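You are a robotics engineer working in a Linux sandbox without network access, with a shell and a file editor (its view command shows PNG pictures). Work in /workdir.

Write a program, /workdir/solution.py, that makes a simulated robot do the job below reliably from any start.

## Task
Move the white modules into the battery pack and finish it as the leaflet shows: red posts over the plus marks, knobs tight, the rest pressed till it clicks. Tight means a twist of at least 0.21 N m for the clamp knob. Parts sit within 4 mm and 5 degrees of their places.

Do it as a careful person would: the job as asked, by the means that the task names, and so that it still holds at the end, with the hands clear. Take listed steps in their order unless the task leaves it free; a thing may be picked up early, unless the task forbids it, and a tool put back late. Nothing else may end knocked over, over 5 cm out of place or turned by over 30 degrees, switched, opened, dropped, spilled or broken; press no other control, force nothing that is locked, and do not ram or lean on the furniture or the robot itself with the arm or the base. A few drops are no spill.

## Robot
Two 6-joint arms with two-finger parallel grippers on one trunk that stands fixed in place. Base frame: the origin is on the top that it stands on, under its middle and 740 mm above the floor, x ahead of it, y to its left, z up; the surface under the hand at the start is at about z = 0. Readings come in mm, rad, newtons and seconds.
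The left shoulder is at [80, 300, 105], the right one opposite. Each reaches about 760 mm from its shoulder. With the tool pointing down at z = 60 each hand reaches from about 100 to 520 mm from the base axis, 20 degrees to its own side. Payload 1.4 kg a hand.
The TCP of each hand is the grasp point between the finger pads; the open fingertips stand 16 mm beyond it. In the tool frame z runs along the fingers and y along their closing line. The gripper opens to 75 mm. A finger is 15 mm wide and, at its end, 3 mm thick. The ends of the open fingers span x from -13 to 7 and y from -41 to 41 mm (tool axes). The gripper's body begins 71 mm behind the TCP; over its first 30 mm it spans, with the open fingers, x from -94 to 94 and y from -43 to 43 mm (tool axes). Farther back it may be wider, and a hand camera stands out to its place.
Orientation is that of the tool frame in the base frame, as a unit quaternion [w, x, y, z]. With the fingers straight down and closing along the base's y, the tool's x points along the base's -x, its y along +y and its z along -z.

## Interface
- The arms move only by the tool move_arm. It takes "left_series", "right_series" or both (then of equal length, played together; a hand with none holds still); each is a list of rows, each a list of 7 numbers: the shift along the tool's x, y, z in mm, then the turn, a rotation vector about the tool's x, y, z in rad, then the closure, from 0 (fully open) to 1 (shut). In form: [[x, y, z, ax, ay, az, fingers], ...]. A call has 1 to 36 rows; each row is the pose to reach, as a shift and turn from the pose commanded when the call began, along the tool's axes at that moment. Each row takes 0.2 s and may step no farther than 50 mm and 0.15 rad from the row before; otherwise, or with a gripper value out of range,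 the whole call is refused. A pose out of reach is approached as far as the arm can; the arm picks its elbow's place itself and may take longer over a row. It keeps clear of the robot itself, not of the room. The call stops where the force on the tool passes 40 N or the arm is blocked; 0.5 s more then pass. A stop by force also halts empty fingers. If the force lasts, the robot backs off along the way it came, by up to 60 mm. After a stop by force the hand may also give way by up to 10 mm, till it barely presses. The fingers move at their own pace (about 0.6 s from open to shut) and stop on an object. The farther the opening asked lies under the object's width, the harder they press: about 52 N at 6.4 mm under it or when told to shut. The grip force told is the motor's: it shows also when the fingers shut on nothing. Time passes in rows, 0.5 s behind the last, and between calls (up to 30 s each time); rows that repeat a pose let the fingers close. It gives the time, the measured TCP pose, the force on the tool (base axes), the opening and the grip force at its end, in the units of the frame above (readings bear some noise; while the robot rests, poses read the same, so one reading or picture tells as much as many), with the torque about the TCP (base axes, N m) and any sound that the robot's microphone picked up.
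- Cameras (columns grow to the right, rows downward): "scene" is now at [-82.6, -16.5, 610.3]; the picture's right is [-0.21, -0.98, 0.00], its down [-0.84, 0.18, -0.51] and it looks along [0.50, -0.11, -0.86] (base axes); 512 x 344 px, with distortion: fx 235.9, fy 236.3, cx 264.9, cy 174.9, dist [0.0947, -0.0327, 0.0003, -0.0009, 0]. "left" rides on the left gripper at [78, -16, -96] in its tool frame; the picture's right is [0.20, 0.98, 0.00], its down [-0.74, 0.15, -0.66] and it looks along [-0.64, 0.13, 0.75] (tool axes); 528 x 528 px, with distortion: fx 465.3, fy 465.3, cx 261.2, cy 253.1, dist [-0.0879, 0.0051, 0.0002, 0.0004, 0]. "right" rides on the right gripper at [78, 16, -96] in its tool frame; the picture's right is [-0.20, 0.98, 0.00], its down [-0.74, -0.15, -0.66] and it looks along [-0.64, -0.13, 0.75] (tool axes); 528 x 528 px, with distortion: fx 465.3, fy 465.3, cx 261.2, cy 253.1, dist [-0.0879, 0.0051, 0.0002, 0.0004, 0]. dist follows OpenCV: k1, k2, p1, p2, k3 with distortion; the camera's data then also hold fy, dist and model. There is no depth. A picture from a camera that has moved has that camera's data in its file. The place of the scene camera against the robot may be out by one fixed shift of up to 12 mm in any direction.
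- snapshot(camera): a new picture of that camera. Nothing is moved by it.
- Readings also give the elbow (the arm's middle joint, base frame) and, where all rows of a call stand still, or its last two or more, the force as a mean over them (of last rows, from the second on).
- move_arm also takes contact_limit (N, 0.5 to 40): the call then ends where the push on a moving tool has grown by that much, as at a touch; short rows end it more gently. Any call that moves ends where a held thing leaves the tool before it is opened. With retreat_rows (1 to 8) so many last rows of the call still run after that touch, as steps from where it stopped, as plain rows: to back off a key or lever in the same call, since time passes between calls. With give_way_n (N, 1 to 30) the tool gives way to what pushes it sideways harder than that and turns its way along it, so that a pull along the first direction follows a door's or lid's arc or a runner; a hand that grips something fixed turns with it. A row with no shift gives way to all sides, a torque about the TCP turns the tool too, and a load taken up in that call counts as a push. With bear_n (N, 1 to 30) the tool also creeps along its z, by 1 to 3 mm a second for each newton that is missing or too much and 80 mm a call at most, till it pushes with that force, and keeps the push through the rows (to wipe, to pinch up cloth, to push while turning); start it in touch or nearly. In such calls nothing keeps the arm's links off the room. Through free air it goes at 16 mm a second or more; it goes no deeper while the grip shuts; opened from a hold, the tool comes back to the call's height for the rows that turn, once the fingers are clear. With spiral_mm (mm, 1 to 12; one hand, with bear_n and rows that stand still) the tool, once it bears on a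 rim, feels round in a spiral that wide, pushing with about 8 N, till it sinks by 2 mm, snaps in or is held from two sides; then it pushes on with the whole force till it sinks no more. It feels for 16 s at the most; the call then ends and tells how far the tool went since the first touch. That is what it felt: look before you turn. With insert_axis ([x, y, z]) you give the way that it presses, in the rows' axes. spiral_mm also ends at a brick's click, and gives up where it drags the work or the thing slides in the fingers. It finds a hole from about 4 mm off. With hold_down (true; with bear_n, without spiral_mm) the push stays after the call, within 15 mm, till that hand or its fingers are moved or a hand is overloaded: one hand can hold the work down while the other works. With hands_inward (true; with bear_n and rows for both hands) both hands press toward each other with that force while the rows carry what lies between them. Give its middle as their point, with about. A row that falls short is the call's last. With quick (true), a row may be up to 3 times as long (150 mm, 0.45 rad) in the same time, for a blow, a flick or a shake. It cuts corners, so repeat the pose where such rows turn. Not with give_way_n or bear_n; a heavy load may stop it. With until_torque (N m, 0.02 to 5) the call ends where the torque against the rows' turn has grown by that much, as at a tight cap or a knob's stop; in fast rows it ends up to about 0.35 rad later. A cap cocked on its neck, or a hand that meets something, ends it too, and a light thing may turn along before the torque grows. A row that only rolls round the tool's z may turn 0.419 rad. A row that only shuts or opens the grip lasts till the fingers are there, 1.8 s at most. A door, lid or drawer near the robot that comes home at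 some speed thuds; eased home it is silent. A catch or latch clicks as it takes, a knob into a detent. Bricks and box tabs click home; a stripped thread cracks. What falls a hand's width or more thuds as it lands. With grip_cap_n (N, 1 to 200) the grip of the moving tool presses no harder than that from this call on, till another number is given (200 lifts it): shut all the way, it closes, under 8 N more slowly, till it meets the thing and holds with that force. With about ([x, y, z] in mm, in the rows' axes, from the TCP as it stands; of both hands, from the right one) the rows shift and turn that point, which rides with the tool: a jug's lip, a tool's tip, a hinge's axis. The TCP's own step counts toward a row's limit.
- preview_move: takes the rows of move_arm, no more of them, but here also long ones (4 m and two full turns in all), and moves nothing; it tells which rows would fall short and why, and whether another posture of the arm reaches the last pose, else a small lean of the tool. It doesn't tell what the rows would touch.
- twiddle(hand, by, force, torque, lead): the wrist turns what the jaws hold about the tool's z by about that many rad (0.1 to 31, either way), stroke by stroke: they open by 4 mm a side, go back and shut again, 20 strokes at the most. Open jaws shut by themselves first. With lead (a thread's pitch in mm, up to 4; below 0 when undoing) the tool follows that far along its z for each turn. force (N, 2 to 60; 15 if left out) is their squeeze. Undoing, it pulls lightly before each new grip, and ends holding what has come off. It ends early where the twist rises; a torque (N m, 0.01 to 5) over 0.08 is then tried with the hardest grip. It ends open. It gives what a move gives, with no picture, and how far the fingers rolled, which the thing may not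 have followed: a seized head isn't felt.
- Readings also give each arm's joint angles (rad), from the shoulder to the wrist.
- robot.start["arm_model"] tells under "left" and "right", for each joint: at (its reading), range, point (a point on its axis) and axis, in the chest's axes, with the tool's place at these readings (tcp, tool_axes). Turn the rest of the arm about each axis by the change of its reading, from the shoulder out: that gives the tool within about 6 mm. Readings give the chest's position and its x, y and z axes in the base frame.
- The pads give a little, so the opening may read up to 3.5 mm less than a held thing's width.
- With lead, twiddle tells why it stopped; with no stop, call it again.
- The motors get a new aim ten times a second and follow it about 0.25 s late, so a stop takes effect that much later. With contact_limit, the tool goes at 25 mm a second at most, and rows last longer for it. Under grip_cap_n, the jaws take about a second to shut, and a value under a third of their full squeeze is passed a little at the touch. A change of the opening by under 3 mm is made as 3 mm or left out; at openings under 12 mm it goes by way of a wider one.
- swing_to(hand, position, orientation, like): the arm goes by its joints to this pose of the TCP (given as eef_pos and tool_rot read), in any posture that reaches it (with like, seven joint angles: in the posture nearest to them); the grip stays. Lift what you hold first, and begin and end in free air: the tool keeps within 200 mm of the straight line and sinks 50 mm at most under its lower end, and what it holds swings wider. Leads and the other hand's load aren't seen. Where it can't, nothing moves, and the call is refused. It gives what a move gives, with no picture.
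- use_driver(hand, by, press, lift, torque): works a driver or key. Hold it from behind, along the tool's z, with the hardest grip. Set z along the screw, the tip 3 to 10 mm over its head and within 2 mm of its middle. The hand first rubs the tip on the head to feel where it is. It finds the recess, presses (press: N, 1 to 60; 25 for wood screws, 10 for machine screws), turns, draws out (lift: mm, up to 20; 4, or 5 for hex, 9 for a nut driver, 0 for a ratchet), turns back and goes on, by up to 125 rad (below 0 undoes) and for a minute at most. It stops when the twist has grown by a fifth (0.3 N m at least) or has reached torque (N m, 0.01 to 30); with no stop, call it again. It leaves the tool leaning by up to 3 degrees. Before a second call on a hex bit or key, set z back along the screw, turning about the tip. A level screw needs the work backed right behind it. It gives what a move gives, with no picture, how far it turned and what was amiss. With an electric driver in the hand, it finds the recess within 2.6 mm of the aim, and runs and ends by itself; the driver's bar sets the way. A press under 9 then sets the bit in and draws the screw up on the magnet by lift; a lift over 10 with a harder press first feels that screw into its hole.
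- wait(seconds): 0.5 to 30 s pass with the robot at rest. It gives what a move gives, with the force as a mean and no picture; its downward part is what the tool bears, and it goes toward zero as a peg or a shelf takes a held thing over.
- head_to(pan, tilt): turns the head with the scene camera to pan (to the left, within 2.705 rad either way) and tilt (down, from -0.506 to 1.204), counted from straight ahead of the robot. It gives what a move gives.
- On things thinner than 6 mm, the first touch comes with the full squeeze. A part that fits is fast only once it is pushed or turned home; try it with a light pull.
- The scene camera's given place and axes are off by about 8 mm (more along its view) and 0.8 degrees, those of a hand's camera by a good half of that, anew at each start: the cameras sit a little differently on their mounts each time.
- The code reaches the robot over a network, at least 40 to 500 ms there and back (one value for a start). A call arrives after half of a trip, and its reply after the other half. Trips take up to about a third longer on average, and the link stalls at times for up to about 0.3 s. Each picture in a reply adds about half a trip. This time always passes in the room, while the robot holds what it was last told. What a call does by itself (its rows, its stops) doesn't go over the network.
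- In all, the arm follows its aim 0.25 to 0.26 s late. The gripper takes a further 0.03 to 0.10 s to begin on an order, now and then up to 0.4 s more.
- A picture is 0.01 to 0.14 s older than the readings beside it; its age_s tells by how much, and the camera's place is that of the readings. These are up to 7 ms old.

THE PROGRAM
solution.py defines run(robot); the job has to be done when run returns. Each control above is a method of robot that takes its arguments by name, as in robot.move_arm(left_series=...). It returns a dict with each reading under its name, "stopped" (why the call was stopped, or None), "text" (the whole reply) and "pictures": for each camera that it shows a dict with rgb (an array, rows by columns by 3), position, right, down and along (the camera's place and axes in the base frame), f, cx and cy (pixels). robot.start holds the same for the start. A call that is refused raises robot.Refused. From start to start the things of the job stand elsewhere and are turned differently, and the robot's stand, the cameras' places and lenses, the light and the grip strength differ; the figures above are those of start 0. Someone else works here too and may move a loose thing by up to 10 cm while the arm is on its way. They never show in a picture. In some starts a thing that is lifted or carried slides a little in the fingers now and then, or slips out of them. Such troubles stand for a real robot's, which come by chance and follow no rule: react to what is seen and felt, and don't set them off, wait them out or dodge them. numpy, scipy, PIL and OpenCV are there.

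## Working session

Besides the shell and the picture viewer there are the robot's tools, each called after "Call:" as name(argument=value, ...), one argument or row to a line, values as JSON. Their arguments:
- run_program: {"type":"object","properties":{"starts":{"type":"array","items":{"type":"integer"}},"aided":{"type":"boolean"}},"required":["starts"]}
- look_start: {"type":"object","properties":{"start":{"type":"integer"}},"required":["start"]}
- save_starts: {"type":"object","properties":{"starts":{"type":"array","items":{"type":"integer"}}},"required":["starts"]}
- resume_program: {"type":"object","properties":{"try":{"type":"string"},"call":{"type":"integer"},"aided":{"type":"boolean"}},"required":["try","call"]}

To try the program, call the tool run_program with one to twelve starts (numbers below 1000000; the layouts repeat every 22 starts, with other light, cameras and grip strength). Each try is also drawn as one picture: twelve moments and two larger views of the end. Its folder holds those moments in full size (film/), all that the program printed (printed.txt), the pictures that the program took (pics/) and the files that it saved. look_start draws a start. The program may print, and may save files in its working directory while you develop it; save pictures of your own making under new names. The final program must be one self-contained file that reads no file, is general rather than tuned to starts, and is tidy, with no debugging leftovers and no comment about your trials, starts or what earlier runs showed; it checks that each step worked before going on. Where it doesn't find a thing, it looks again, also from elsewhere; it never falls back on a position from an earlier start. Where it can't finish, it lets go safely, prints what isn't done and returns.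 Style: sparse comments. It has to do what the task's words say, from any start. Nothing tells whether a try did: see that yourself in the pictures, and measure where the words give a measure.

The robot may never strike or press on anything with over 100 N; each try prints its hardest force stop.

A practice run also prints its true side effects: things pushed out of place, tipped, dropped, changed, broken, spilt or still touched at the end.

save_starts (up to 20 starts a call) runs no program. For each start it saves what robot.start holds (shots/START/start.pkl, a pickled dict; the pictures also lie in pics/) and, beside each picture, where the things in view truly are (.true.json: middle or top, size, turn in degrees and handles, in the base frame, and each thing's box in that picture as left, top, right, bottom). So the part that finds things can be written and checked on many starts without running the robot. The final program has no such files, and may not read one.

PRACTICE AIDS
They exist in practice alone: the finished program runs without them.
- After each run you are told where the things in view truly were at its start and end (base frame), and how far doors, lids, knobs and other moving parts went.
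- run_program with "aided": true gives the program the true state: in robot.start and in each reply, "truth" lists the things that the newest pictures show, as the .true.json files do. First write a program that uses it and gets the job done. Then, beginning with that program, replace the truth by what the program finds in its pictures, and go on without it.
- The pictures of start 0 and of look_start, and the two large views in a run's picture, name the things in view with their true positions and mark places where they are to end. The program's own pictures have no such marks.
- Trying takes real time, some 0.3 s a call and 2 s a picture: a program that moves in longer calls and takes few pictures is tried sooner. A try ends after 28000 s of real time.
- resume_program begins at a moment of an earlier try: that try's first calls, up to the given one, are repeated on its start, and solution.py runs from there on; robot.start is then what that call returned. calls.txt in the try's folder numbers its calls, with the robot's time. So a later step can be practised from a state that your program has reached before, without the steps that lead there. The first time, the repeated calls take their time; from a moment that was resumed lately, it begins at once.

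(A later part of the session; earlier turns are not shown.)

```bash
cd /workdir; grep -n "monitor" runs/045_start107/dbg.txt | head; tail -30 runs/045_start107/dbg.txt; echo; L=$(grep -n "pick cell monitor" runs/045_start111/dbg.txt | head -1 | cut -d: -f1); tail -n +$L runs/045_start111/dbg.txt | cut -c1-220
```

```text
3:34 search ['plug stand', 'service plug', 'module', 'red cap', 'cell monitor', 'black cap', 'clamp knob', 'busbar link'] [   0. -100.    0.]
4:36 search ['plug stand', 'service plug', 'module', 'red cap', 'cell monitor', 'clamp knob', 'busbar link'] [ 250. -170.    0.]
5:38 search ['service plug', 'plug stand', 'module', 'red cap', 'cell monitor', 'busbar link'] [ 290. -290.    0.]
6:40 search ['service plug', 'plug stand', 'module', 'red cap', 'cell monitor', 'busbar link'] [190. -40.   0.]
7:45 search ['service plug', 'plug stand', 'module', 'red cap', 'cell monitor', 'busbar link'] [  0. 140.   0.]
8:47 search ['service plug', 'plug stand', 'module', 'red cap', 'cell monitor'] [520. -50.   0.]
9:50 search ['service plug', 'module', 'plug stand', 'cell monitor'] [120. 510.   0.]
11:52 search ['service plug', 'plug stand', 'cell monitor'] [190. 730.   0.]
285:743 TROUBLE no cell monitor was found within reach
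287:745 TROUBLE no cell monitor was found within reach
687 press 12 [213.6 234.9  95.7] []
688 press 16 [213.  235.4  95.4] []
689 KEYS {'heard': 'snap'}
689 press 20 [212.1 235.8  94. ] ['snap']
693 ---
693 costs [0.6]
694 pick red cap right lean 24 gap 40 [519.7 -46.1   0.2] 
702 at grasp [-1.0 -0.2 -0.4 | -0.2 -0.2 -0.1] gap 18.4 20
704 ---
704 put red cap [ 99.  -43.   70.3] lean 24 [219.3 135.9  70.2]
711 over [0.4 0.3 14.8 | -0.0 -0.0 0.1] down [-2.6 0.4 2.8 | 0.7 0.1 0.2] []
712 KEYS {'heard': 'snap'}
712 press 8 [214.9 134.7  96.3] ['snap']
716 ---
716 costs [0.1]
718 pick black cap left lean 12 gap 40 [ 83.7 -92.7   0.1] 
726 at grasp [1.2 -0.2 1.1 | 0.0 -0.1 -0.0] gap 18.9 20
728 ---
728 put black cap [-99.  -43.   70.3] lean 12 [210.5 333.8  69.9]
736 over [-0.2 0.5 14.7 | 0.1 0.1 0.0] down [-0.3 -1.4 1.5 | -0.0 -0.1 0.0] []
737 KEYS {'heard': 'snap'}
737 press 8 [206.3 331.9  93.7] ['snap']
741 ---
743 TROUBLE no cell monitor was found within reach
743 ---
745 TROUBLE no cell monitor was found within reach
745 ---
747 TROUBLE no cell monitor was found within reach
747 ---
749 TROUBLE no cell monitor was found within reach

639 pick cell monitor left lean 42 gap 74 [520.   51.4  10.6] MAKESHIFT [ 0.  0. 32.] 8
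649 at grasp [-0.1 0.7 -0.1 | -0.1 -0.3 -0.1] gap 57.4 56.4
651 load 0.36 [-0.5 1.7 1.4 | -1.4 0.7 -3.1]
651 ---
651 put cell monitor [-75. -94.  12.] lean 47 [271.8 -81.   11.4]
658 over [0.3 0.5 13.4 | -0.1 -0.3 -0.0] down [0.1 0.2 3.1 | 1.2 -0.1 -0.1] []
659 KEYS {'heard': 'snap'}
659 press 8 [263.7 -81.7  51.8] ['snap']
663 ---
663 costs [13.9]
663 pick service plug left lean 14 gap 49 [300.5 296.9  18.2] 
671 at grasp [0.5 0.3 -0.7 | -0.1 -0.3 -0.1] gap 41.0 42.1
673 ---
673 put service plug None lean 9 [172.9 -16.8  17.2]
678 load 0.54 [5.8 -0.2 9.8 | 0.0 -8.4 -0.1]
679 over [-0.8 5.7 -2.6 | 8.8 -0.1 0.4] down [0.1 0.9 -2.2 | -0.7 0.1 0.1] []
682 ---
682 costs [10.2]
684 pick service plug right lean 46 gap 68 [174.9 -15.5  17.2] 
688 KEYS {'the right forearm leant on something, up to 17 N': ''}
688 TROUBLE the right arm touches something
689 ---
689 costs [12.9]
689 pick service plug right lean 46 gap 68 [177.8 -13.3  16. ] 
697 at grasp [0.7 1.0 0.3 | -0.1 0.1 -0.2] gap 47.3 47.5
699 ---
699 put service plug None lean 53 [ 290. -430.    0.]
701 STOPPED stopped in row 10 (right hand): the held thing left the tool
701 KEYS {'heard': 'thud'}
702 TROUBLE stopped in row 10 (right hand): the held thing left the tool
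703 ---
705 search ['service plug'] [ 250. -560.    0.]
707 search ['service plug'] [ 210. -450.    0.]
709 search ['service plug'] [ 330. -580.    0.]
711 search ['service plug'] [ 180. -610.    0.]
713 search ['service plug'] [ 310. -480.    0.]
715 search ['service plug'] [ 270. -660.    0.]
717 search ['service plug'] [ 150. -530.    0.]
721 search ['service plug'] [170. 570.   0.]
724 search ['service plug'] [ 390. -530.    0.]
727 search ['service plug'] [370. 570.   0.]
730 search ['service plug'] [ 190. -690.    0.]
732 search ['service plug'] [ 360. -660.    0.]
742 perched service plug 0.08 [ 108.  -184.5   28. ] [-0.1  0.  -1. ] []
742 search ['service plug'] [ 110. -440.    0.]
747 perched service plug 0.09 [  75.  -277.5   81.3] [-1.  -0.1 -0.1] []
747 search ['service plug'] [ 110. -180.    0.]
750 search ['service plug'] [  70. -280.    0.]
752 perched service plug 0.09 [  63.9 -280.    89.3] [-1.  -0.  -0.1] []
752 search ['service plug'] [ 60. 570.   0.]
755 perched service plug 0.11 [  90. -302.   82.] [-0.1 -0.9 -0.4] []
755 search ['service plug'] [ 290. -410.    0.]
756 search ['service plug'] [  90. -310.    0.]
759 perched service plug 0.09 [  85.8 -291.2   90.1] [-1.  -0.1 -0.1] []
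759 search ['service plug'] [ 100. -600.    0.]
762 perched service plug 0.09 [  86.  -293.3   83.7] [ 0.  -1.  -0.2] []
762 search ['service plug'] [270. 570.   0.]
764 perched service plug 0.10 [  98.2 -320.4   72.5] [ 0.  -1.   0.1] []
764 search ['service plug'] [640. 560.   0.]
767 search ['service plug'] [ 230. -510.    0.]
770 search ['service plug'] [490. 570.   0.]
773 search ['service plug'] [ 280. -730.    0.]
776 search ['service plug'] [780. 460.   0.]
779 search ['service plug'] [ 380. -450.    0.]
781 search ['service plug'] [ 420. -600.    0.]
784 search ['service plug'] [ 110. -180.    0.]
787 search ['service plug'] [ 120. -680.    0.]
789 search ['service plug'] [ 260. -610.    0.]
789 TROUBLE no service plug was found within reach
789 ---
790 search ['service plug'] [  90. -300.    0.]
795 perched service plug 0.14 [  86.2 -289.8   86.3] [-1.  -0.  -0.1] []
795 search ['service plug'] [ 110. -180.    0.]
797 perched service plug 0.15 [  85.5 -289.6   85.3] [-1.  -0.1 -0. ] []
797 search ['service plug'] [170. 570.   0.]
799 perched service plug 0.14 [  85.  -289.7   91.8] [-1.  0.  0.] []
799 search ['service plug'] [370. 570.   0.]
801 search ['service plug'] [  80. -290.    0.]
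803 perched service plug 0.09 [  85.  -287.9   83.7] [-1.  -0.2 -0. ] []
803 search ['service plug'] [ 60. 570.   0.]
805 perched service plug 0.09 [  85.3 -289.3   84.8] [-1.  -0.2 -0. ] []
805 search ['service plug'] [270. 570.   0.]
807 perched service plug 0.09 [  87.5 -294.1   77.1] [-0.1 -1.   0. ] []
807 search ['service plug'] [640. 560.   0.]
809 search ['service plug'] [490. 570.   0.]
811 search ['service plug'] [780. 460.   0.]
816 perched service plug 0.08 [  85.2 -289.2   82.7] [-1.  -0.1  0. ] []
816 search ['service plug'] [ 110. -180.    0.]
818 perched service plug 0.08 [  84.3 -286.8   84.3] [-1.  -0.1  0. ] []
818 search ['service plug'] [710. 570.   0.]
827 perched service plug 0.11 [337.  564.3  35.7] [ 0.1 -0.  -1. ] []
827 search ['service plug'] [790. 200.   0.]
829 search ['service plug'] [340. 560.   0.]
831 search ['service plug'] [ 100. -330.    0.]
833 perched service plug 0.10 [547.2 566.   27.9] [ 0.  0. -1.] []
833 search ['service plug'] [790. 330.   0.]
835 perched service plug 0.08 [  87.  -293.5   79.4] [-1.  -0.1  0. ] []
835 search ['service plug'] [550. 570.   0.]
837 search ['service plug'] [120. 570.   0.]
839 search ['service plug'] [550. 560.   0.]
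841 search ['service plug'] [ 10. 560.   0.]
843 search ['service plug'] [430. 570.   0.]
845 search ['service plug'] [220. 570.   0.]
849 search ['service plug'] [ 80. 420.   0.]
854 perched service plug 0.17 [-22.8 -57.7  33.2] [ 0.7 -0.3 -0.6] []
854 search ['service plug'] [  50. -270.    0.]
858 perched service plug 0.21 [ 8.5 52.4 33.3] [ 0.2  0.7 -0.7] []
858 search ['service plug'] [-20. -60.   0.]
861 search ['service plug'] [10. 50.  0.]
863 search ['service plug'] [10. 50.  0.]
866 perched service plug 0.42 [10.5 52.5 28.4] [ 0.4  0.5 -0.8] []
866 search ['service plug'] [-20. -60.   0.]
870 search ['service plug'] [10. 60.  0.]
873 search ['service plug'] [-30. -60.   0.]
873 TROUBLE no service plug was found within reach
873 ---
875 search ['service plug'] [10. 50.  0.]
878 search ['service plug'] [-20. -60.   0.]
880 search ['service plug'] [  90. -290.    0.]
882 search ['service plug'] [340. 560.   0.]
884 search ['service plug'] [550. 570.   0.]
885 search ['service plug'] [10. 50.  0.]
888 perched service plug 0.08 [-22.7 206.2  20.8] [ 0.4  0.  -0.9] []
888 search ['service plug'] [ 110. -180.    0.]
892 search ['service plug'] [-20. 210.   0.]
896 search ['service plug'] [160. 570.   0.]
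898 search ['service plug'] [ 100. -330.    0.]
902 search ['service plug'] [-20. -60.   0.]
906 search ['service plug'] [ 60. 570.   0.]
915 search ['service plug'] [340. 570.   0.]
917 search ['service plug'] [680. 560.   0.]
919 perched service plug 0.18 [-4.3 57.7 24.8] [ 0.2  0.8 -0.6] []
919 search ['service plug'] [550. 560.   0.]
921 search ['service plug'] [10. 60.  0.]
924 perched service plug 0.20 [ 27.3 -17.2  72.5] [ 0.7 -0.5 -0.5] []
924 search ['service plug'] [240. 570.   0.]
926 search ['service plug'] [ 40. -20.   0.]
928 perched service plug 0.23 [21.8 -5.1 84. ] [ 0.8  0.2 -0.5] []
928 search ['service plug'] [440. 570.   0.]
932 perched service plug 0.20 [ 23.  -21.1  76.6] [ 0.8 -0.4 -0.5] []
932 search ['service plug'] [-20. 210.   0.]
937 perched service plug 0.24 [25.3 -5.6 84.7] [ 0.8  0.4 -0.5] []
937 search ['service plug'] [ 110. -180.    0.]
940 search ['service plug'] [  50. -280.    0.]
942 perched service plug 0.23 [22.6 -6.2 83.2] [ 0.8 -0.  -0.5] []
942 search ['service plug'] [790. 340.   0.]
944 search ['service plug'] [790. 200.   0.]
946 search ['service plug'] [780. 470.   0.]
948 search ['service plug'] [ 20. 560.   0.]
950 search ['service plug'] [730. 570.   0.]
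952 search ['service plug'] [120. 570.   0.]
954 search ['service plug'] [ 30. -10.   0.]
956 search ['service plug'] [630. 570.   0.]
956 TROUBLE no service plug was found within reach
956 ---
957 search ['service plug'] [10. 50.  0.]
960 perched service plug 0.19 [-1.9 64.3 18.8] [ 0.1  0.8 -0.7] []
960 search ['service plug'] [-20. -60.   0.]
962 search ['service plug'] [  90. -290.    0.]
964 perched service plug 0.19 [ 3.  59.9 21.9] [ 0.1  0.7 -0.7] []
964 search ['service plug'] [340. 560.   0.]
966 perched service plug 0.19 [-1.4 60.4 19.4] [ 0.1  0.7 -0.7] []
966 search ['service plug'] [550. 570.   0.]
967 search ['service plug'] [10. 50.  0.]
972 search ['service plug'] [-20. 210.   0.]
977 perched service plug 0.11 [  98.  -315.8   75.4] [ 0.2 -1.   0. ] []
977 search ['service plug'] [ 110. -180.    0.]
980 search ['service plug'] [ 30. -20.   0.]
982 perched service plug 0.11 [  97.7 -315.6   76.4] [ 0.1 -1.   0.1] []
982 search ['service plug'] [150. 570.   0.]
984 search ['service plug'] [ 100. -330.    0.]
986 perched service plug 0.11 [  98.6 -318.8   72.9] [ 0.1 -1.   0.1] []
986 search ['service plug'] [ 50. 570.   0.]
995 perched service plug 0.11 [  96.6 -313.1   79.3] [ 0.2 -1.   0.1] []
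995 search ['service plug'] [340. 570.   0.]
997 perched service plug 0.11 [  98.4 -317.3   75.3] [ 0.1 -1.   0.1] []
997 search ['service plug'] [680. 560.   0.]
999 perched service plug 0.11 [  98.6 -317.1   75.7] [ 0.1 -1.   0. ] []
999 search ['service plug'] [550. 560.   0.]
1003 perched service plug 0.22 [ 8.3 51.3 30.4] [ 0.3  0.6 -0.7] []
1003 search ['service plug'] [-30. -60.   0.]
1007 perched service plug 0.23 [10.9 52.4 31. ] [ 0.4  0.5 -0.8] []
1007 search ['service plug'] [230. 570.   0.]
1011 search ['service plug'] [-20. 210.   0.]
1015 search ['service plug'] [440. 570.   0.]
1020 perched service plug 0.09 [  92.2 -301.    75.1] [-0.1 -1.  -0.1] []
1020 search ['service plug'] [ 110. -180.    0.]
1022 perched service plug 0.09 [  91.2 -299.6   74.1] [-0.2 -1.  -0.1] []
1022 search ['service plug'] [10. 60.  0.]
1025 search ['service plug'] [  50. -280.    0.]
1027 perched service plug 0.09 [  90.9 -299.7   81.7] [-1. -0.  0.] []
1027 search ['service plug'] [790. 340.   0.]
1029 perched service plug 0.09 [  86.3 -290.3   85.7] [-1.  -0.1 -0. ] []
1029 search ['service plug'] [790. 200.   0.]
1031 perched service plug 0.10 [  84.1 -286.4   90.6] [-1.  -0.2  0.1] []
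1031 search ['service plug'] [780. 470.   0.]
1033 perched service plug 0.09 [  92.6 -303.    77.3] [-1.  -0.1  0. ] []
1033 search ['service plug'] [100. 570.   0.]
1035 search ['service plug'] [730. 570.   0.]
1037 search ['service plug'] [ 40. -20.   0.]
1039 search ['service plug'] [  0. 560.   0.]
1041 search ['service plug'] [270. 580.   0.]
1041 TROUBLE no service plug was found within reach
```

```bash
cd /workdir; L=$(grep -n "pick service" runs/045_start115/dbg.txt | head -1 | cut -d: -f1); tail -n +$L runs/045_start115/dbg.txt | cut -c1-200; echo; grep -c stroke runs/045_start112/dbg.txt; grep -E "KEYS|STOPPED" runs/045_start112/dbg.txt | cut -c1-200 | head -20;  L=$(grep -n "pick service" runs/045_start112/dbg.txt | head -1 | cut -d: -f1); tail -n +$L runs/045_start112/dbg.txt | cut -c1-200
```

```text
688 pick service plug left lean 1 gap 62 [281.4 586.5  17.5] 
696 at grasp [0.9 0.2 0.5 | 0.0 0.2 -0.2] gap 41.2 42.1
698 ---
698 put service plug None lean 2 [380.  406.4  17.2]
703 over [1.2 -4.6 -1.0 | -0.1 -0.0 -0.1] down [2.7 1.7 1.4 | 0.3 0.1 -0.5] []
706 ---
706 costs [4.0]
706 pick service plug left lean 50 gap 62 [377.3 405.3  17.2] 
716 at grasp [-0.9 0.3 -0.0 | 0.0 -0.0 0.0] gap 41.2 42.1
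718 ---
718 put service plug [ 75. -94.  12.] lean 49 [195.8 -82.9  11.7]
723 TROUBLE the service plug has shifted in the fingers
724 ---
724 put service plug None lean 48 [373.2 247.1  17.2]
727 load 0.56 [4.1 0.6 5.7 | -0.7 8.1 -0.2]
727 TROUBLE the service plug has shifted in the fingers
728 ---
728 put service plug None lean 44 [407.4 490.7   6.9]
734 over [0.1 -0.5 12.2 | -0.1 0.0 -0.1] down [-0.3 3.1 1.0 | 1.5 -0.4 0.3] []
737 ---
737 costs [0.1]
737 pick service plug left lean 10 gap 37 [407.8 490.4   6.8] 
745 at grasp [0.9 -0.7 0.5 | 0.2 0.2 0.0] gap 15.2 16.8
747 ---
747 put service plug [ 75. -94.  12.] lean 11 [195.8 -82.4  11.7]
754 over [0.2 0.1 11.4 | -0.1 0.0 -0.0] down [-1.6 -0.9 5.0 | 0.0 0.3 -0.1] []
755 press 8 [194.4 -78.2  74. ] []
756 press 12 [194.7 -77.9  74. ] []
757 press 16 [194.4 -77.6  74.1] []
758 press 20 [194.4 -76.9  73.3] []
759 press 24 [194.4 -76.   72.6] []
760 press 28 [194.2 -76.4  69.9] []
765 ---
767 sees True 0.56 [0.6 -3.6 -0.5 | 2.9 0.2 0.2]
770 press 8 [196.6 -90.5  87.8] []
771 press 12 [196.6 -90.4  87.8] []
772 press 16 [196.6 -90.5  87.7] []
773 press 20 [196.4 -90.4  87.5] []
774 press 24 [196.  -88.9  86. ] []
775 press 28 [195.6 -88.7  83.5] []
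776 press 32 [195.9 -88.4  82. ] []
777 proud [np.float64(5.0445622549472375)]
784 press 8 [196.5 -91.2  86.8] []
785 press 12 [195.4 -91.4  87.3] []
786 press 16 [194.5 -91.6  87.2] []
787 press 20 [194.4 -91.8  87.1] []
788 press 24 [193.8 -90.4  85.8] []
789 press 28 [194.3 -90.2  84.8] []
790 press 32 [194.5 -90.   82. ] []
791 proud [np.float64(5.0445622549472375), np.float64(4.991969864836861)]
793 TROUBLE the service plug does not sit in its place
795 ---
795 costs [0.0]
796 pick service plug right lean 3 gap 37 [196.1 -86.1  10.9] 
798 sees True 0.46 [-1.3 1.8 -3.8 | -2.7 1.3 -0.0]
804 at grasp [-0.6 -0.9 0.4 | 0.2 0.1 -0.0] gap 15.2 16.8
806 ---
806 put service plug [ 75. -94.  12.] lean 1 [195.6 -82.5  11.7]
813 helper 0.55 [0.5 -0.2 6.6 | -0.0 11.2 0.9]
815 over [-0.1 0.6 11.2 | 0.1 0.0 -0.1] down [-0.6 -1.1 5.3 | -0.1 -0.0 0.0] []
816 press 8 [192.4 -74.1  63.6] []
817 press 12 [192.8 -74.7  62.7] []
818 KEYS {'heard': 'snap'}
818 press 16 [193.  -74.9  58.9] ['snap']

21
352 STOPPED stopped in row 3 (left hand): the torque grew by the amount asked
519 STOPPED stopped in row 7 (left hand): the torque grew by the amount asked
531 STOPPED stopped in row 29 (left hand): the torque grew by the amount asked
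544 STOPPED stopped in row 3 (left hand): the torque grew by the amount asked
568 KEYS {'heard': 'snap'}
594 KEYS {'heard': 'snap'}
640 KEYS {'heard': 'snap'}
663 KEYS {'heard': 'snap'}
707 KEYS {'heard': 'snap'}
755 KEYS {'heard': 'snap'}
802 KEYS {'left hand out of reach, approached as far as the arm can': "row 1 (row 1: the arm would meet the robot's body; short by 8.0 mm and 0.052 rad)"}
804 KEYS {'left hand out of reach, approached as far as the arm can': "row 1 (row 1: the arm would meet the robot's body; short by 6.0 mm and 0.017 rad)"}
806 KEYS {'left hand out of reach, approached as far as the arm can': "row 1 (row 1: the arm would meet the robot's body; short by 3.0 mm and 0.017 rad)"}
808 KEYS {'left hand out of reach, approached as far as the arm can': "row 1 (row 1: the arm would meet the robot's body; short by 4.0 mm and 0.017 rad)"}
810 KEYS {'left hand out of reach, approached as far as the arm can': "row 1 (row 1: the arm would meet the robot's body; short by 6.0 mm and 0.017 rad)"}
812 KEYS {'left hand out of reach, approached as far as the arm can': "row 1 (row 1: the arm would meet the robot's body; short by 4.0 mm and 0.017 rad)"}
822 KEYS {'left hand out of reach, approached as far as the arm can': "row 4 (row 4: the arm would meet the robot's body; short by 3.0 mm and 0.017 rad)"}
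824 KEYS {'left hand out of reach, approached as far as the arm can': "row 1 (row 1: the arm would meet the robot's body; short by 10.0 mm and 0.035 rad)"}
826 KEYS {'left hand out of reach, approached as far as the arm can': "row 1 (row 1: the arm would meet the robot's body; short by 9.0 mm and 0.035 rad)"}
828 KEYS {'left hand out of reach, approached as far as the arm can': "row 1 (row 1: the arm would meet the robot's body; short by 11.0 mm and 0.035 rad)"}
759 pick service plug left lean 2 gap 62 [153.6 490.2  17.1] 
767 at grasp [-1.1 -0.3 -0.3 | -0.0 -0.1 0.3] gap 41.0 42.1
769 ---
769 put service plug None lean 1 [167.1 -73.2  17.2]
775 over [-1.3 -5.3 -2.4 | 0.4 0.2 0.1] down [-0.4 1.2 -1.5 | -0.0 0.1 0.3] []
778 ---
778 costs [6.5]
778 pick service plug left lean 40 gap 68 [165.4 -73.7  17.2] 
789 at grasp [3.3 -0.4 -2.6 | -0.0 -0.1 0.4] gap 47.2 47.5
791 ---
791 put service plug [ 75. -94.  12.] lean 61 [262.7 203.6  11.7]
797 helper 0.59 [0.0 -0.4 0.1 | -0.1 -0.0 0.2]
801 over [0.3 0.2 12.3 | -0.1 -0.1 -0.0] down [-1.2 3.0 8.2 | 0.9 0.2 0.7] []
802 KEYS {'left hand out of reach, approached as far as the arm can': "row 1 (row 1: the arm would meet the robot's body; short by 8.0 mm and 0.052 rad)"}
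803 press 8 [247.8 203.1  70.5] []
804 KEYS {'left hand out of reach, approached as far as the arm can': "row 1 (row 1: the arm would meet the robot's body; short by 6.0 mm and 0.017 rad)"}
805 press 12 [247.9 202.9  71.1] []
806 KEYS {'left hand out of reach, approached as far as the arm can': "row 1 (row 1: the arm would meet the robot's body; short by 3.0 mm and 0.017 rad)"}
807 press 16 [247.9 203.5  71.4] []
808 KEYS {'left hand out of reach, approached as far as the arm can': "row 1 (row 1: the arm would meet the robot's body; short by 4.0 mm and 0.017 rad)"}
809 press 20 [248.2 203.5  72.2] []
810 KEYS {'left hand out of reach, approached as far as the arm can': "row 1 (row 1: the arm would meet the robot's body; short by 6.0 mm and 0.017 rad)"}
811 press 24 [248.2 203.7  72.1] []
812 KEYS {'left hand out of reach, approached as far as the arm can': "row 1 (row 1: the arm would meet the robot's body; short by 4.0 mm and 0.017 rad)"}
813 press 28 [247.9 203.3  70.9] []
817 helper 0.53 [-0.4 -2.1 -0.0 | -1.8 -0.0 1.0]
822 KEYS {'left hand out of reach, approached as far as the arm can': "row 4 (row 4: the arm would meet the robot's body; short by 3.0 mm and 0.017 rad)"}
823 over [0.6 0.6 13.6 | 0.2 -0.2 -0.0] down [-0.2 0.1 7.6 | 0.7 0.2 0.1] []
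824 KEYS {'left hand out of reach, approached as far as the arm can': "row 1 (row 1: the arm would meet the robot's body; short by 10.0 mm and 0.035 rad)"}
825 press 8 [246.7 203.3  70. ] []
826 KEYS {'left hand out of reach, approached as far as the arm can': "row 1 (row 1: the arm would meet the robot's body; short by 9.0 mm and 0.035 rad)"}
827 press 12 [246.8 203.6  70.2] []
828 KEYS {'left hand out of reach, approached as far as the arm can': "row 1 (row 1: the arm would meet the robot's body; short by 11.0 mm and 0.035 rad)"}
829 press 16 [246.6 203.4  70.3] []
830 KEYS {'left hand out of reach, approached as far as the arm can': "row 1 (row 1: the arm would meet the robot's body; short by 11.0 mm and 0.035 rad)"}
831 press 20 [246.5 202.9  70.1] []
832 KEYS {'left hand out of reach, approached as far as the arm can': "row 1 (row 1: the arm would meet the robot's body; short by 13.0 mm and 0.035 rad)"}
833 press 24 [246.4 202.8  70. ] []
834 KEYS {'left hand out of reach, approached as far as the arm can': "row 1 (row 1: the arm would meet the robot's body; short by 11.0 mm and 0.035 rad)"}
835 press 28 [246.5 202.8  70.7] []
837 KEYS {'left hand out of reach, approached as far as the arm can': "row 1 (row 1: the arm would meet the robot's body; short by 5.0 mm and 0.017 rad)"}
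840 helper 0.57 [-0.0 -0.2 -0.0 | -0.1 -0.0 0.1]
842 KEYS {'left hand out of reach, approached as far as the arm can': "row 4 (row 4: the arm would meet the robot's body; short by 6.0 mm and 0.017 rad)"}
843 over [0.8 0.2 12.4 | 0.2 -0.4 0.1] down [0.4 1.7 8.3 | 0.9 -0.0 -0.1] []
844 KEYS {'left hand out of reach, approached as far as the arm can': "row 1 (row 1: the arm would meet the robot's body; short by 8.0 mm and 0.035 rad)"}
845 press 8 [247.8 203.   71. ] []
846 KEYS {'left hand out of reach, approached as far as the arm can': "row 1 (row 1: the arm would meet the robot's body; short by 10.0 mm and 0.035 rad)"}
847 press 12 [247.7 203.3  71.3] []
848 KEYS {'left hand out of reach, approached as far as the arm can': "row 1 (row 1: the arm would meet the robot's body; short by 6.0 mm and 0.017 rad)"}
849 press 16 [248.1 203.8  71. ] []
850 KEYS {'left hand out of reach, approached as far as the arm can': "row 1 (row 1: the arm would meet the robot's body; short by 10.0 mm and 0.035 rad)"}
851 press 20 [247.9 203.2  71.3] []
852 KEYS {'left hand out of reach, approached as far as the arm can': "row 1 (row 1: the arm would meet the robot's body; short by 9.0 mm and 0.017 rad)"}
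853 press 24 [248.  203.5  71.3] []
854 KEYS {'left hand out of reach, approached as far as the arm can': "row 1 (row 1: the arm would meet the robot's body; short by 9.0 mm and 0.017 rad)"}
855 press 28 [247.9 203.3  71.3] []
859 helper 0.54 [-0.1 -2.2 0.0 | -1.7 -0.3 0.5]
864 over [-0.2 2.3 11.3 | -0.1 -0.3 0.2] down [-1.0 4.4 7.6 | 1.1 0.2 0.5] []
865 KEYS {'left hand out of reach, approached as far as the arm can': "row 1 (row 1: the arm would meet the robot's body; short by 9.0 mm and 0.035 rad)"}
866 press 8 [249.5 203.1  69.9] []
867 KEYS {'left hand out of reach, approached as far as the arm can': "row 1 (row 1: the arm would meet the robot's body; short by 8.0 mm and 0.017 rad)"}
868 press 12 [249.5 203.3  70.4] []
869 KEYS {'left hand out of reach, approached as far as the arm can': "row 1 (row 1: the arm would meet the robot's body; short by 7.0 mm and 0.017 rad)"}
870 press 16 [249.5 203.2  70.1] []
871 KEYS {'left hand out of reach, approached as far as the arm can': "row 1 (row 1: the arm would meet the robot's body; short by 9.0 mm and 0.017 rad)"}
872 press 20 [249.  202.9  69.6] []
873 KEYS {'left hand out of reach, approached as far as the arm can': "row 1 (row 1: the arm would meet the robot's body; short by 10.0 mm and 0.035 rad)"}
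874 press 24 [249.3 203.   70.9] []
875 KEYS {'left hand out of reach, approached as far as the arm can': "row 1 (row 1: the arm would meet the robot's body; short by 7.0 mm and 0.017 rad)"}
876 press 28 [249.3 203.   70.3] []
880 helper 0.53 [-0.0 -0.5 0.1 | -0.2 -0.0 -0.0]
882 KEYS {'left hand out of reach, approached as far as the arm can': "row 2 (row 2: the arm would meet the robot's body; short by 4.0 mm and 0.017 rad)"}
884 KEYS {'left hand out of reach, approached as far as the arm can': "row 2 (row 2: the arm would meet the robot's body; short by 4.0 mm and 0.017 rad)"}
886 KEYS {'left hand out of reach, approached as far as the arm can': "row 3 (row 3: the arm would meet the robot's body; short by 4.0 mm and 0.0 rad)"}
887 over [-0.6 -1.6 12.4 | 0.1 -0.0 0.2] down [4.1 0.9 10.2 | 1.0 -0.9 -0.0] []
890 helper 0.59 [-0.0 -0.3 0.1 | -0.2 -0.0 0.0]
894 over [0.5 0.2 12.8 | 0.1 -0.4 0.1] down [-0.9 4.4 9.2 | 1.5 0.1 0.3] []
895 KEYS {'left hand out of reach, approached as far as the arm can': "row 1 (row 1: the arm would meet the robot's body; short by 18.0 mm and 0.035 rad)"}
898 helper 0.52 [0.0 -0.6 -0.0 | -0.3 -0.0 0.0]
902 over [-1.3 0.4 12.6 | -0.1 -0.2 -0.1] down [-1.0 4.4 9.3 | 1.4 -0.3 0.7] []
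903 KEYS {'left hand out of reach, approached as far as the arm can': "row 1 (row 1: the arm would meet the robot's body; short by 17.0 mm and 0.017 rad)"}
906 helper 0.52 [0.0 -0.7 -0.1 | -0.3 -0.0 -0.0]
908 over [2.4 0.2 12.4 | 0.1 -0.4 -0.4] down [0.2 2.9 8.8 | 1.4 0.1 0.8] []
909 KEYS {'left hand out of reach, approached as far as the arm can': "row 1 (row 1: the arm would meet the robot's body; short by 17.0 mm and 0.017 rad)"}
912 helper 0.59 [-0.0 -0.3 -0.0 | -0.2 -0.0 0.0]
917 over [0.6 3.2 10.9 | -0.3 0.2 -0.3] down [-1.1 8.9 9.4 | 1.5 -0.3 1.0] []
919 load 0.42 [3.9 -0.3 -5.8 | 0.4 11.3 -0.3]
920 helper 0.49 [-0.4 0.7 0.6 | 4.4 0.1 0.2]
920 TROUBLE the service plug has shifted in the fingers
921 ---
922 put service plug None lean 31 [ 107.1 -103.2   17.2]
927 over [-0.3 -2.5 -2.0 | -0.3 0.0 0.1] down [0.1 1.1 0.4 | 0.1 0.0 0.2] []
930 ---
930 costs [8.8]
930 pick service plug left lean 36 gap 68 [ 107.3 -103.2   17.2] 
937 at grasp [-1.4 0.2 0.4 | -0.0 -0.7 0.0] gap 47.2 47.5
939 ---
939 put service plug None lean 34 [ 107.1 -103.2   17.2]
944 over [-0.7 -4.1 -0.1 | -0.0 -0.1 0.2] down [-0.4 0.8 -1.2 | -0.3 0.0 0.5] []
947 ---
947 costs [8.8]
947 pick service plug left lean 36 gap 68 [ 105.8 -103.5   17.2] 
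954 at grasp [-0.3 0.3 0.7 | -0.1 -0.7 -0.1] gap 47.2 47.5
956 ---
956 put service plug None lean 35 [ 107.1 -103.2   17.2]
961 over [0.4 -5.2 -1.6 | -0.1 0.1 0.1] down [-0.6 1.2 1.6 | 0.3 -0.2 0.3] []
964 ---
964 costs [8.8]
964 pick service plug left lean 36 gap 68 [ 107.9 -102.    17.2] 
972 at grasp [-0.6 -0.7 -0.1 | -0.2 0.0 0.1] gap 47.2 47.5
974 ---
974 put service plug None lean 35 [286.4 -60.   17.2]
980 over [-0.9 -3.9 1.9 | 0.2 -0.1 0.1] down [0.5 0.1 -1.6 | -0.8 -0.2 -0.0] []
983 ---
983 costs [8.8]
983 pick service plug left lean 36 gap 68 [288.  -59.5  17.2] 
991 at grasp [0.3 1.0 0.4 | -0.2 0.1 0.0] gap 47.2 47.5
993 ---
993 put service plug None lean 35 [ 107.1 -103.2   17.2]
999 over [-1.3 -2.7 -0.7 | -0.0 -0.1 0.3] down [0.6 1.1 -0.4 | -0.0 -0.0 -0.1] []
1002 ---
1002 costs [8.8]
1002 pick service plug left lean 36 gap 68 [ 106.8 -104.    17.2] 
1009 at grasp [-1.3 -0.0 0.7 | 0.0 -0.9 -0.2] gap 47.2 47.5
1011 ---
1011 put service plug None lean 34 [286.4 -60.   17.2]
1017 over [-0.4 -4.7 0.7 | 0.2 0.2 -0.1] down [2.5 0.4 -1.3 | -0.3 -0.1 -0.4] []
1020 ---
1020 costs [8.8]
1020 pick service plug left lean 36 gap 68 [287.7 -57.5  17.2] 
1028 at grasp [-0.8 0.8 0.3 | -0.0 0.1 -0.3] gap 46.8 47.5
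1030 load 0.68 [3.0 -0.5 -0.6 | 0.4 2.2 -0.5]
1030 ---
1030 put service plug None lean 34 [ 107.1 -103.2   17.2]
1036 over [-1.6 -3.0 -1.3 | 0.1 0.0 0.3] down [-1.2 0.6 -0.4 | -0.5 -0.1 0.2] []
1039 ---
1039 costs [8.8]
1039 pick service plug left lean 36 gap 68 [ 106.1 -102.4   17.2] 
1041 sees True 0.36 [0.0 0.0 -0.1 | 0.3 -0.3 -0.0]
1043 sees True 0.53 [0.0 0.3 -3.7 | 3.2 -5.3 -0.3]
1047 at grasp [-0.3 -0.9 -0.2 | 0.0 0.0 0.1] gap 47.2 47.5
1049 ---
1049 put service plug None lean 34 [286.4 -60.   17.2]
1055 over [0.8 -1.7 2.4 | 0.2 0.2 -0.2] down [0.7 0.1 -0.5 | -0.2 -0.1 -0.2] []
1058 ---
1058 costs [8.8]
1058 pick service plug left lean 36 gap 68 [287.  -59.3  17.2] 
1066 at grasp [-0.5 -0.4 1.0 | -0.1 -0.2 -0.1] gap 47.2 47.5
1068 ---
1068 put service plug None lean 35 [286.4 -60.   17.2]
1073 over [-0.5 -5.4 0.4 | 0.0 0.1 0.1] down [1.6 0.8 -1.8 | -0.3 0.0 -0.6] []
1076 ---
1076 costs [8.8]
1076 pick service plug left lean 36 gap 68 [288.4 -58.4  17.2] 
1084 at grasp [-1.5 -0.8 0.5 | 0.0 -0.0 -0.2] gap 46.8 47.5
1086 ---
1086 put service plug None lean 34 [286.4 -60.   17.2]
1091 over [0.8 -4.8 0.1 | 0.0 0.1 -0.2] down [1.6 0.6 -0.8 | -0.1 -0.1 -0.3] []
1094 ---
1094 costs [8.8]
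1094 pick service plug left lean 36 gap 68 [287.4 -58.4  17.2] 
1096 sees True 0.51 [-0.2 -0.4 -4.0 | -0.4 7.0 -0.5]
1102 at grasp [0.2 0.2 0.0 | -0.1 0.0 -0.1] gap 47.2 47.5
1104 ---
1104 put service plug None lean 35 [286.4 -60.   17.2]
1109 over [0.1 -4.5 0.2 | -0.0 0.1 0.0] down [2.1 0.8 -1.5 | -0.3 -0.1 -0.3] []
1112 ---
1112 costs [8.8]
1112 pick service plug left lean 36 gap 68 [288.  -57.9  17.2] 
1119 at grasp [-0.3 -0.5 -0.4 | -0.1 -0.8 0.1] gap 47.2 47.5
1121 ---
1121 put service plug None lean 34 [286.4 -60.   17.2]
1126 over [0.2 -3.6 0.5 | 0.2 0.2 -0.4] down [1.4 0.0 -1.2 | -0.5 -0.1 -0.3] []
1129 ---
1129 costs [8.8]
1129 pick service plug left lean 36 gap 68 [287.6 -58.6  17.2] 
1136 at grasp [0.1 -0.3 -0.1 | -0.1 -0.8 -0.0] gap 47.2 47.5
1138 ---
1138 put service plug None lean 34 [286.4 -60.   17.2]
1143 over [0.9 -5.4 0.6 | 0.1 0.2 -0.2] down [3.3 0.4 -0.7 | -0.1 -0.2 -0.4] []
1146 ---
1146 costs [8.8]
1146 pick service plug left lean 36 gap 68 [287.2 -56.7  17.2] 
1154 at grasp [-0.2 -0.5 0.8 | 0.1 -0.2 -0.1] gap 47.2 47.5
1156 ---
1156 put service plug None lean 35 [286.4 -60.   17.2]
1161 over [1.2 -2.5 1.6 | 0.1 0.1 -0.2] down [2.5 0.1 -1.4 | -0.6 0.1 -0.6] []
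1164 ---
1164 costs [8.8]
1164 pick service plug left lean 36 gap 68 [287.8 -57.5  17.2] 
1172 at grasp [-0.0 0.6 0.9 | -0.1 -0.1 0.2] gap 47.2 47.5
1174 ---
1174 put service plug None lean 35 [ 107.1 -103.2   17.2]
1180 over [-0.1 -3.6 0.2 | -0.1 -0.1 -0.1] down [-0.4 1.5 0.6 | 0.7 -0.1 0.3] []
1183 ---
1183 costs [8.8]
1183 pick service plug left lean 36 gap 68 [ 107.2 -102.7   17.2] 
1191 at grasp [0.7 0.8 -0.5 | 0.1 -0.1 0.0] gap 47.2 47.5
1193 ---
1193 put service plug None lean 35 [ 107.1 -103.2   17.2]
1198 over [-1.1 -4.3 -1.7 | 0.0 -0.1 0.3] down [-0.3 1.1 -0.5 | -0.2 0.2 0.1] []
1201 ---
1201 costs [8.8]
1201 pick service plug left lean 36 gap 68 [ 106.4 -103.3   17.2] 
1208 at grasp [-0.2 0.8 0.6 | -0.0 -0.8 0.1] gap 47.2 47.5
1210 ---
1210 put service plug None lean 35 [ 107.1 -103.2   17.2]
1215 over [1.0 -4.3 -0.2 | 0.1 0.0 0.0] down [-0.4 0.8 -1.0 | -0.2 0.1 0.2] []
1218 ---
1218 costs [8.8]
1218 pick service plug left lean 36 gap 68 [ 106.  -103.4   17.2] 
1225 at grasp [-0.1 1.2 -0.5 | -0.1 0.1 -0.1] gap 47.2 47.5
1227 ---
1227 put service plug [ 75. -94.  12.] lean 63 [262.  203.9  11.8]
1234 helper 0.56 [0.0 -0.3 0.0 | -0.1 -0.0 0.1]
1238 over [0.5 0.6 12.4 | 0.0 -0.3 0.1] down [-0.2 3.5 8.7 | 1.1 0.1 0.4] []
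1239 KEYS {'left hand out of reach, approached as far as the arm can': "row 1 (row 1: the arm would meet the robot's body; short by 4.0 mm and 0.017 rad)"}
1240 press 8 [250.8 203.9  73.6] []
1241 KEYS {'left hand out of reach, approached as far as the arm can': "row 2 (row 2: the arm would meet the robot's body; short by 21.0 mm and 0.087 rad)"}
1242 press 12 [250.8 203.2  74.2] []
1243 KEYS {'left hand out of reach, approached as far as the arm can': "row 2 (row 2: the arm would meet the robot's body; short by 20.0 mm and 0.087 rad)"}
1244 press 16 [251.  203.2  74.2] []
1245 KEYS {'left hand out of reach, approached as far as the arm can': "row 2 (row 2: the arm would meet the robot's body; short by 21.0 mm and 0.087 rad)"}
1246 press 20 [250.2 203.6  73.5] []
1247 KEYS {'left hand out of reach, approached as far as the arm can': "row 2 (row 2: the arm would meet the robot's body; short by 21.0 mm and 0.087 rad)"}
1248 press 24 [249.9 203.3  73.6] []
1249 KEYS {'left hand out of reach, approached as far as the arm can': "row 2 (row 2: the arm would meet the robot's body; short by 21.0 mm and 0.087 rad)"}
1250 press 28 [250.2 204.5  72.9] []
1254 helper 0.57 [-0.5 -1.8 -0.0 | -1.8 0.2 1.2]
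1258 over [0.7 0.3 10.9 | 0.0 0.3 -0.4] down [4.6 7.5 9.9 | 1.9 -1.2 0.5] []
1261 helper 0.58 [-0.1 -0.2 0.1 | -0.1 -0.0 0.1]
1265 over [-0.2 0.1 12.1 | -0.0 -0.0 0.1] down [-0.2 3.3 8.3 | 1.4 0.2 0.5] []
1266 KEYS {'left hand out of reach, approached as far as the arm can': "row 2 (row 2: the arm would meet the robot's body; short by 10.0 mm and 0.035 rad)"}
1267 press 8 [250.5 203.3  72.8] []
1268 KEYS {'left hand out of reach, approached as far as the arm can': "row 1 (row 1: the arm would meet the robot's body; short by 3.0 mm and 0.017 rad)"}
1269 press 12 [250.3 202.8  73.7] []
1270 KEYS {'left hand out of reach, approached as far as the arm can': "row 2 (row 2: the arm would meet the robot's body; short by 22.0 mm and 0.087 rad)"}
1271 press 16 [250.4 203.1  73.1] []
1272 KEYS {'left hand out of reach, approached as far as the arm can': "row 2 (row 2: the arm would meet the robot's body; short by 23.0 mm and 0.087 rad)"}
1273 press 20 [250.1 202.9  72.6] []
1274 KEYS {'left hand out of reach, approached as far as the arm can': "row 2 (row 2: the arm would meet the robot's body; short by 22.0 mm and 0.087 rad)"}
1275 press 24 [249.8 202.9  72.3] []
1276 KEYS {'left hand out of reach, approached as far as the arm can': "row 2 (row 2: the arm would meet the robot's body; short by 22.0 mm and 0.087 rad)"}
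1277 press 28 [249.8 202.8  72.4] []
1281 helper 0.51 [0.0 -0.6 0.0 | -0.2 -0.0 -0.0]
1287 over [-0.5 2.7 13.0 | -0.0 -0.1 0.1] down [-0.5 2.8 5.5 | 0.4 0.3 -0.2] []
1288 KEYS {'left hand out of reach, approached as far as the arm can': "row 2 (row 2: the arm would meet the robot's body; short by 15.0 mm and 0.07 rad)"}
1289 press 8 [250.7 204.8  69.4] []
1290 KEYS {'left hand out of reach, approached as far as the arm can': "row 3 (row 3: the arm would meet the robot's body; short by 23.0 mm and 0.087 rad)"}
1291 press 12 [250.5 204.7  69.4] []
1292 KEYS {'left hand out of reach, approached as far as the arm can': "row 2 (row 2: the arm would meet the robot's body; short by 16.0 mm and 0.07 rad)"}
1293 press 16 [250.4 204.5  70.5] []
1294 KEYS {'left hand out of reach, approached as far as the arm can': "row 2 (row 2: the arm would meet the robot's body; short by 16.0 mm and 0.07 rad)"}
1295 press 20 [250.5 204.1  70.5] []
1296 KEYS {'left hand out of reach, approached as far as the arm can': "row 2 (row 2: the arm would meet the robot's body; short by 4.0 mm and 0.017 rad)"}
1297 press 24 [249.3 205.8  69.1] []
1298 KEYS {'left hand out of reach, approached as far as the arm can': "row 3 (row 3: the arm would meet the robot's body; short by 22.0 mm and 0.087 rad)"}
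1299 press 28 [249.6 206.1  69.2] []
1303 helper 0.52 [-0.2 -1.6 -0.0 | -1.4 -0.2 0.9]
1305 over [-0.3 -1.7 12.8 | 0.2 -0.2 -0.0] down [0.2 1.6 8.0 | 1.2 -0.5 0.7] []
1306 KEYS {'left hand out of reach, approached as far as the arm can': "row 2 (row 2: the arm would meet the robot's body; short by 14.0 mm and 0.07 rad)"}
1307 press 8 [249.1 203.2  72.1] []
1308 KEYS {'left hand out of reach, approached as far as the arm can': "row 1 (row 1: the arm would meet the robot's body; short by 6.0 mm and 0.017 rad)"}
1309 press 12 [248.8 203.   71.9] []
1310 KEYS {'left hand out of reach, approached as far as the arm can': "row 1 (row 1: the arm would meet the robot's body; short by 4.0 mm and 0.017 rad)"}
1311 press 16 [249.  202.9  73. ] []
1312 KEYS {'left hand out of reach, approached as far as the arm can': "row 1 (row 1: the arm would meet the robot's body; short by 3.0 mm and 0.017 rad)"}
1313 press 20 [248.9 202.8  72.7] []
1314 KEYS {'left hand out of reach, approached as far as the arm can': "row 1 (row 1: the arm would meet the robot's body; short by 6.0 mm and 0.017 rad)"}
1315 press 24 [249.  203.1  72.9] []
1316 KEYS {'left hand out of reach, approached as far as the arm can': "row 1 (row 1: the arm would meet the robot's body; short by 4.0 mm and 0.017 rad)"}
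1317 press 28 [249.  203.9  71.6] []
1321 helper 0.60 [-0.1 -0.0 0.1 | 0.1 -0.0 0.2]
1325 over [-0.7 -0.5 12.1 | -0.2 -0.1 0.1] down [-0.9 0.8 5.5 | 1.1 0.5 0.1] []
1326 press 8 [248.7 204.2  69. ] []
1327 KEYS {'left hand out of reach, approached as far as the arm can': "row 1 (row 1: the arm would meet the robot's body; short by 21.0 mm and 0.087 rad)"}
1327 press 12 [248.1 204.3  68.4] []
1329 KEYS {'left hand out of reach, approached as far as the arm can': "row 2 (row 2: the arm would meet the robot's body; short by 4.0 mm and 0.017 rad)"}
1330 press 16 [248.2 204.3  68.9] []
1331 KEYS {'left hand out of reach, approached as far as the arm can': "row 3 (row 3: the arm would meet the robot's body; short by 21.0 mm and 0.087 rad)"}
1332 press 20 [248.4 204.6  69. ] []
1333 KEYS {'left hand out of reach, approached as far as the arm can': "row 2 (row 2: the arm would meet the robot's body; short by 4.0 mm and 0.017 rad)"}
1334 press 24 [248.2 204.5  68.9] []
1335 KEYS {'left hand out of reach, approached as far as the arm can': "row 2 (row 2: the arm would meet the robot's body; short by 4.0 mm and 0.017 rad)"}
1336 press 28 [247.8 204.5  69.1] []
1342 sees True 0.65 [-0.4 -0.1 5.2 | 0.2 -2.2 -0.2]
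1342 sits [0.1 -0.4 5.2 | 2.2 0.1 -0.2]
1342 ---
1347 press 8 [259.3 204.   87. ] []
1348 press 12 [257.9 204.6  85.7] []
1349 press 16 [255.4 205.7  83.3] []
1350 press 20 [254.5 205.4  80.5] []
1351 press 24 [253.2 205.9  79. ] []
1352 KEYS {'heard': 'snap'}
1352 press 28 [255.4 205.6  78.5] ['snap']
1353 proud [np.float64(0.5360610048414003)]
```

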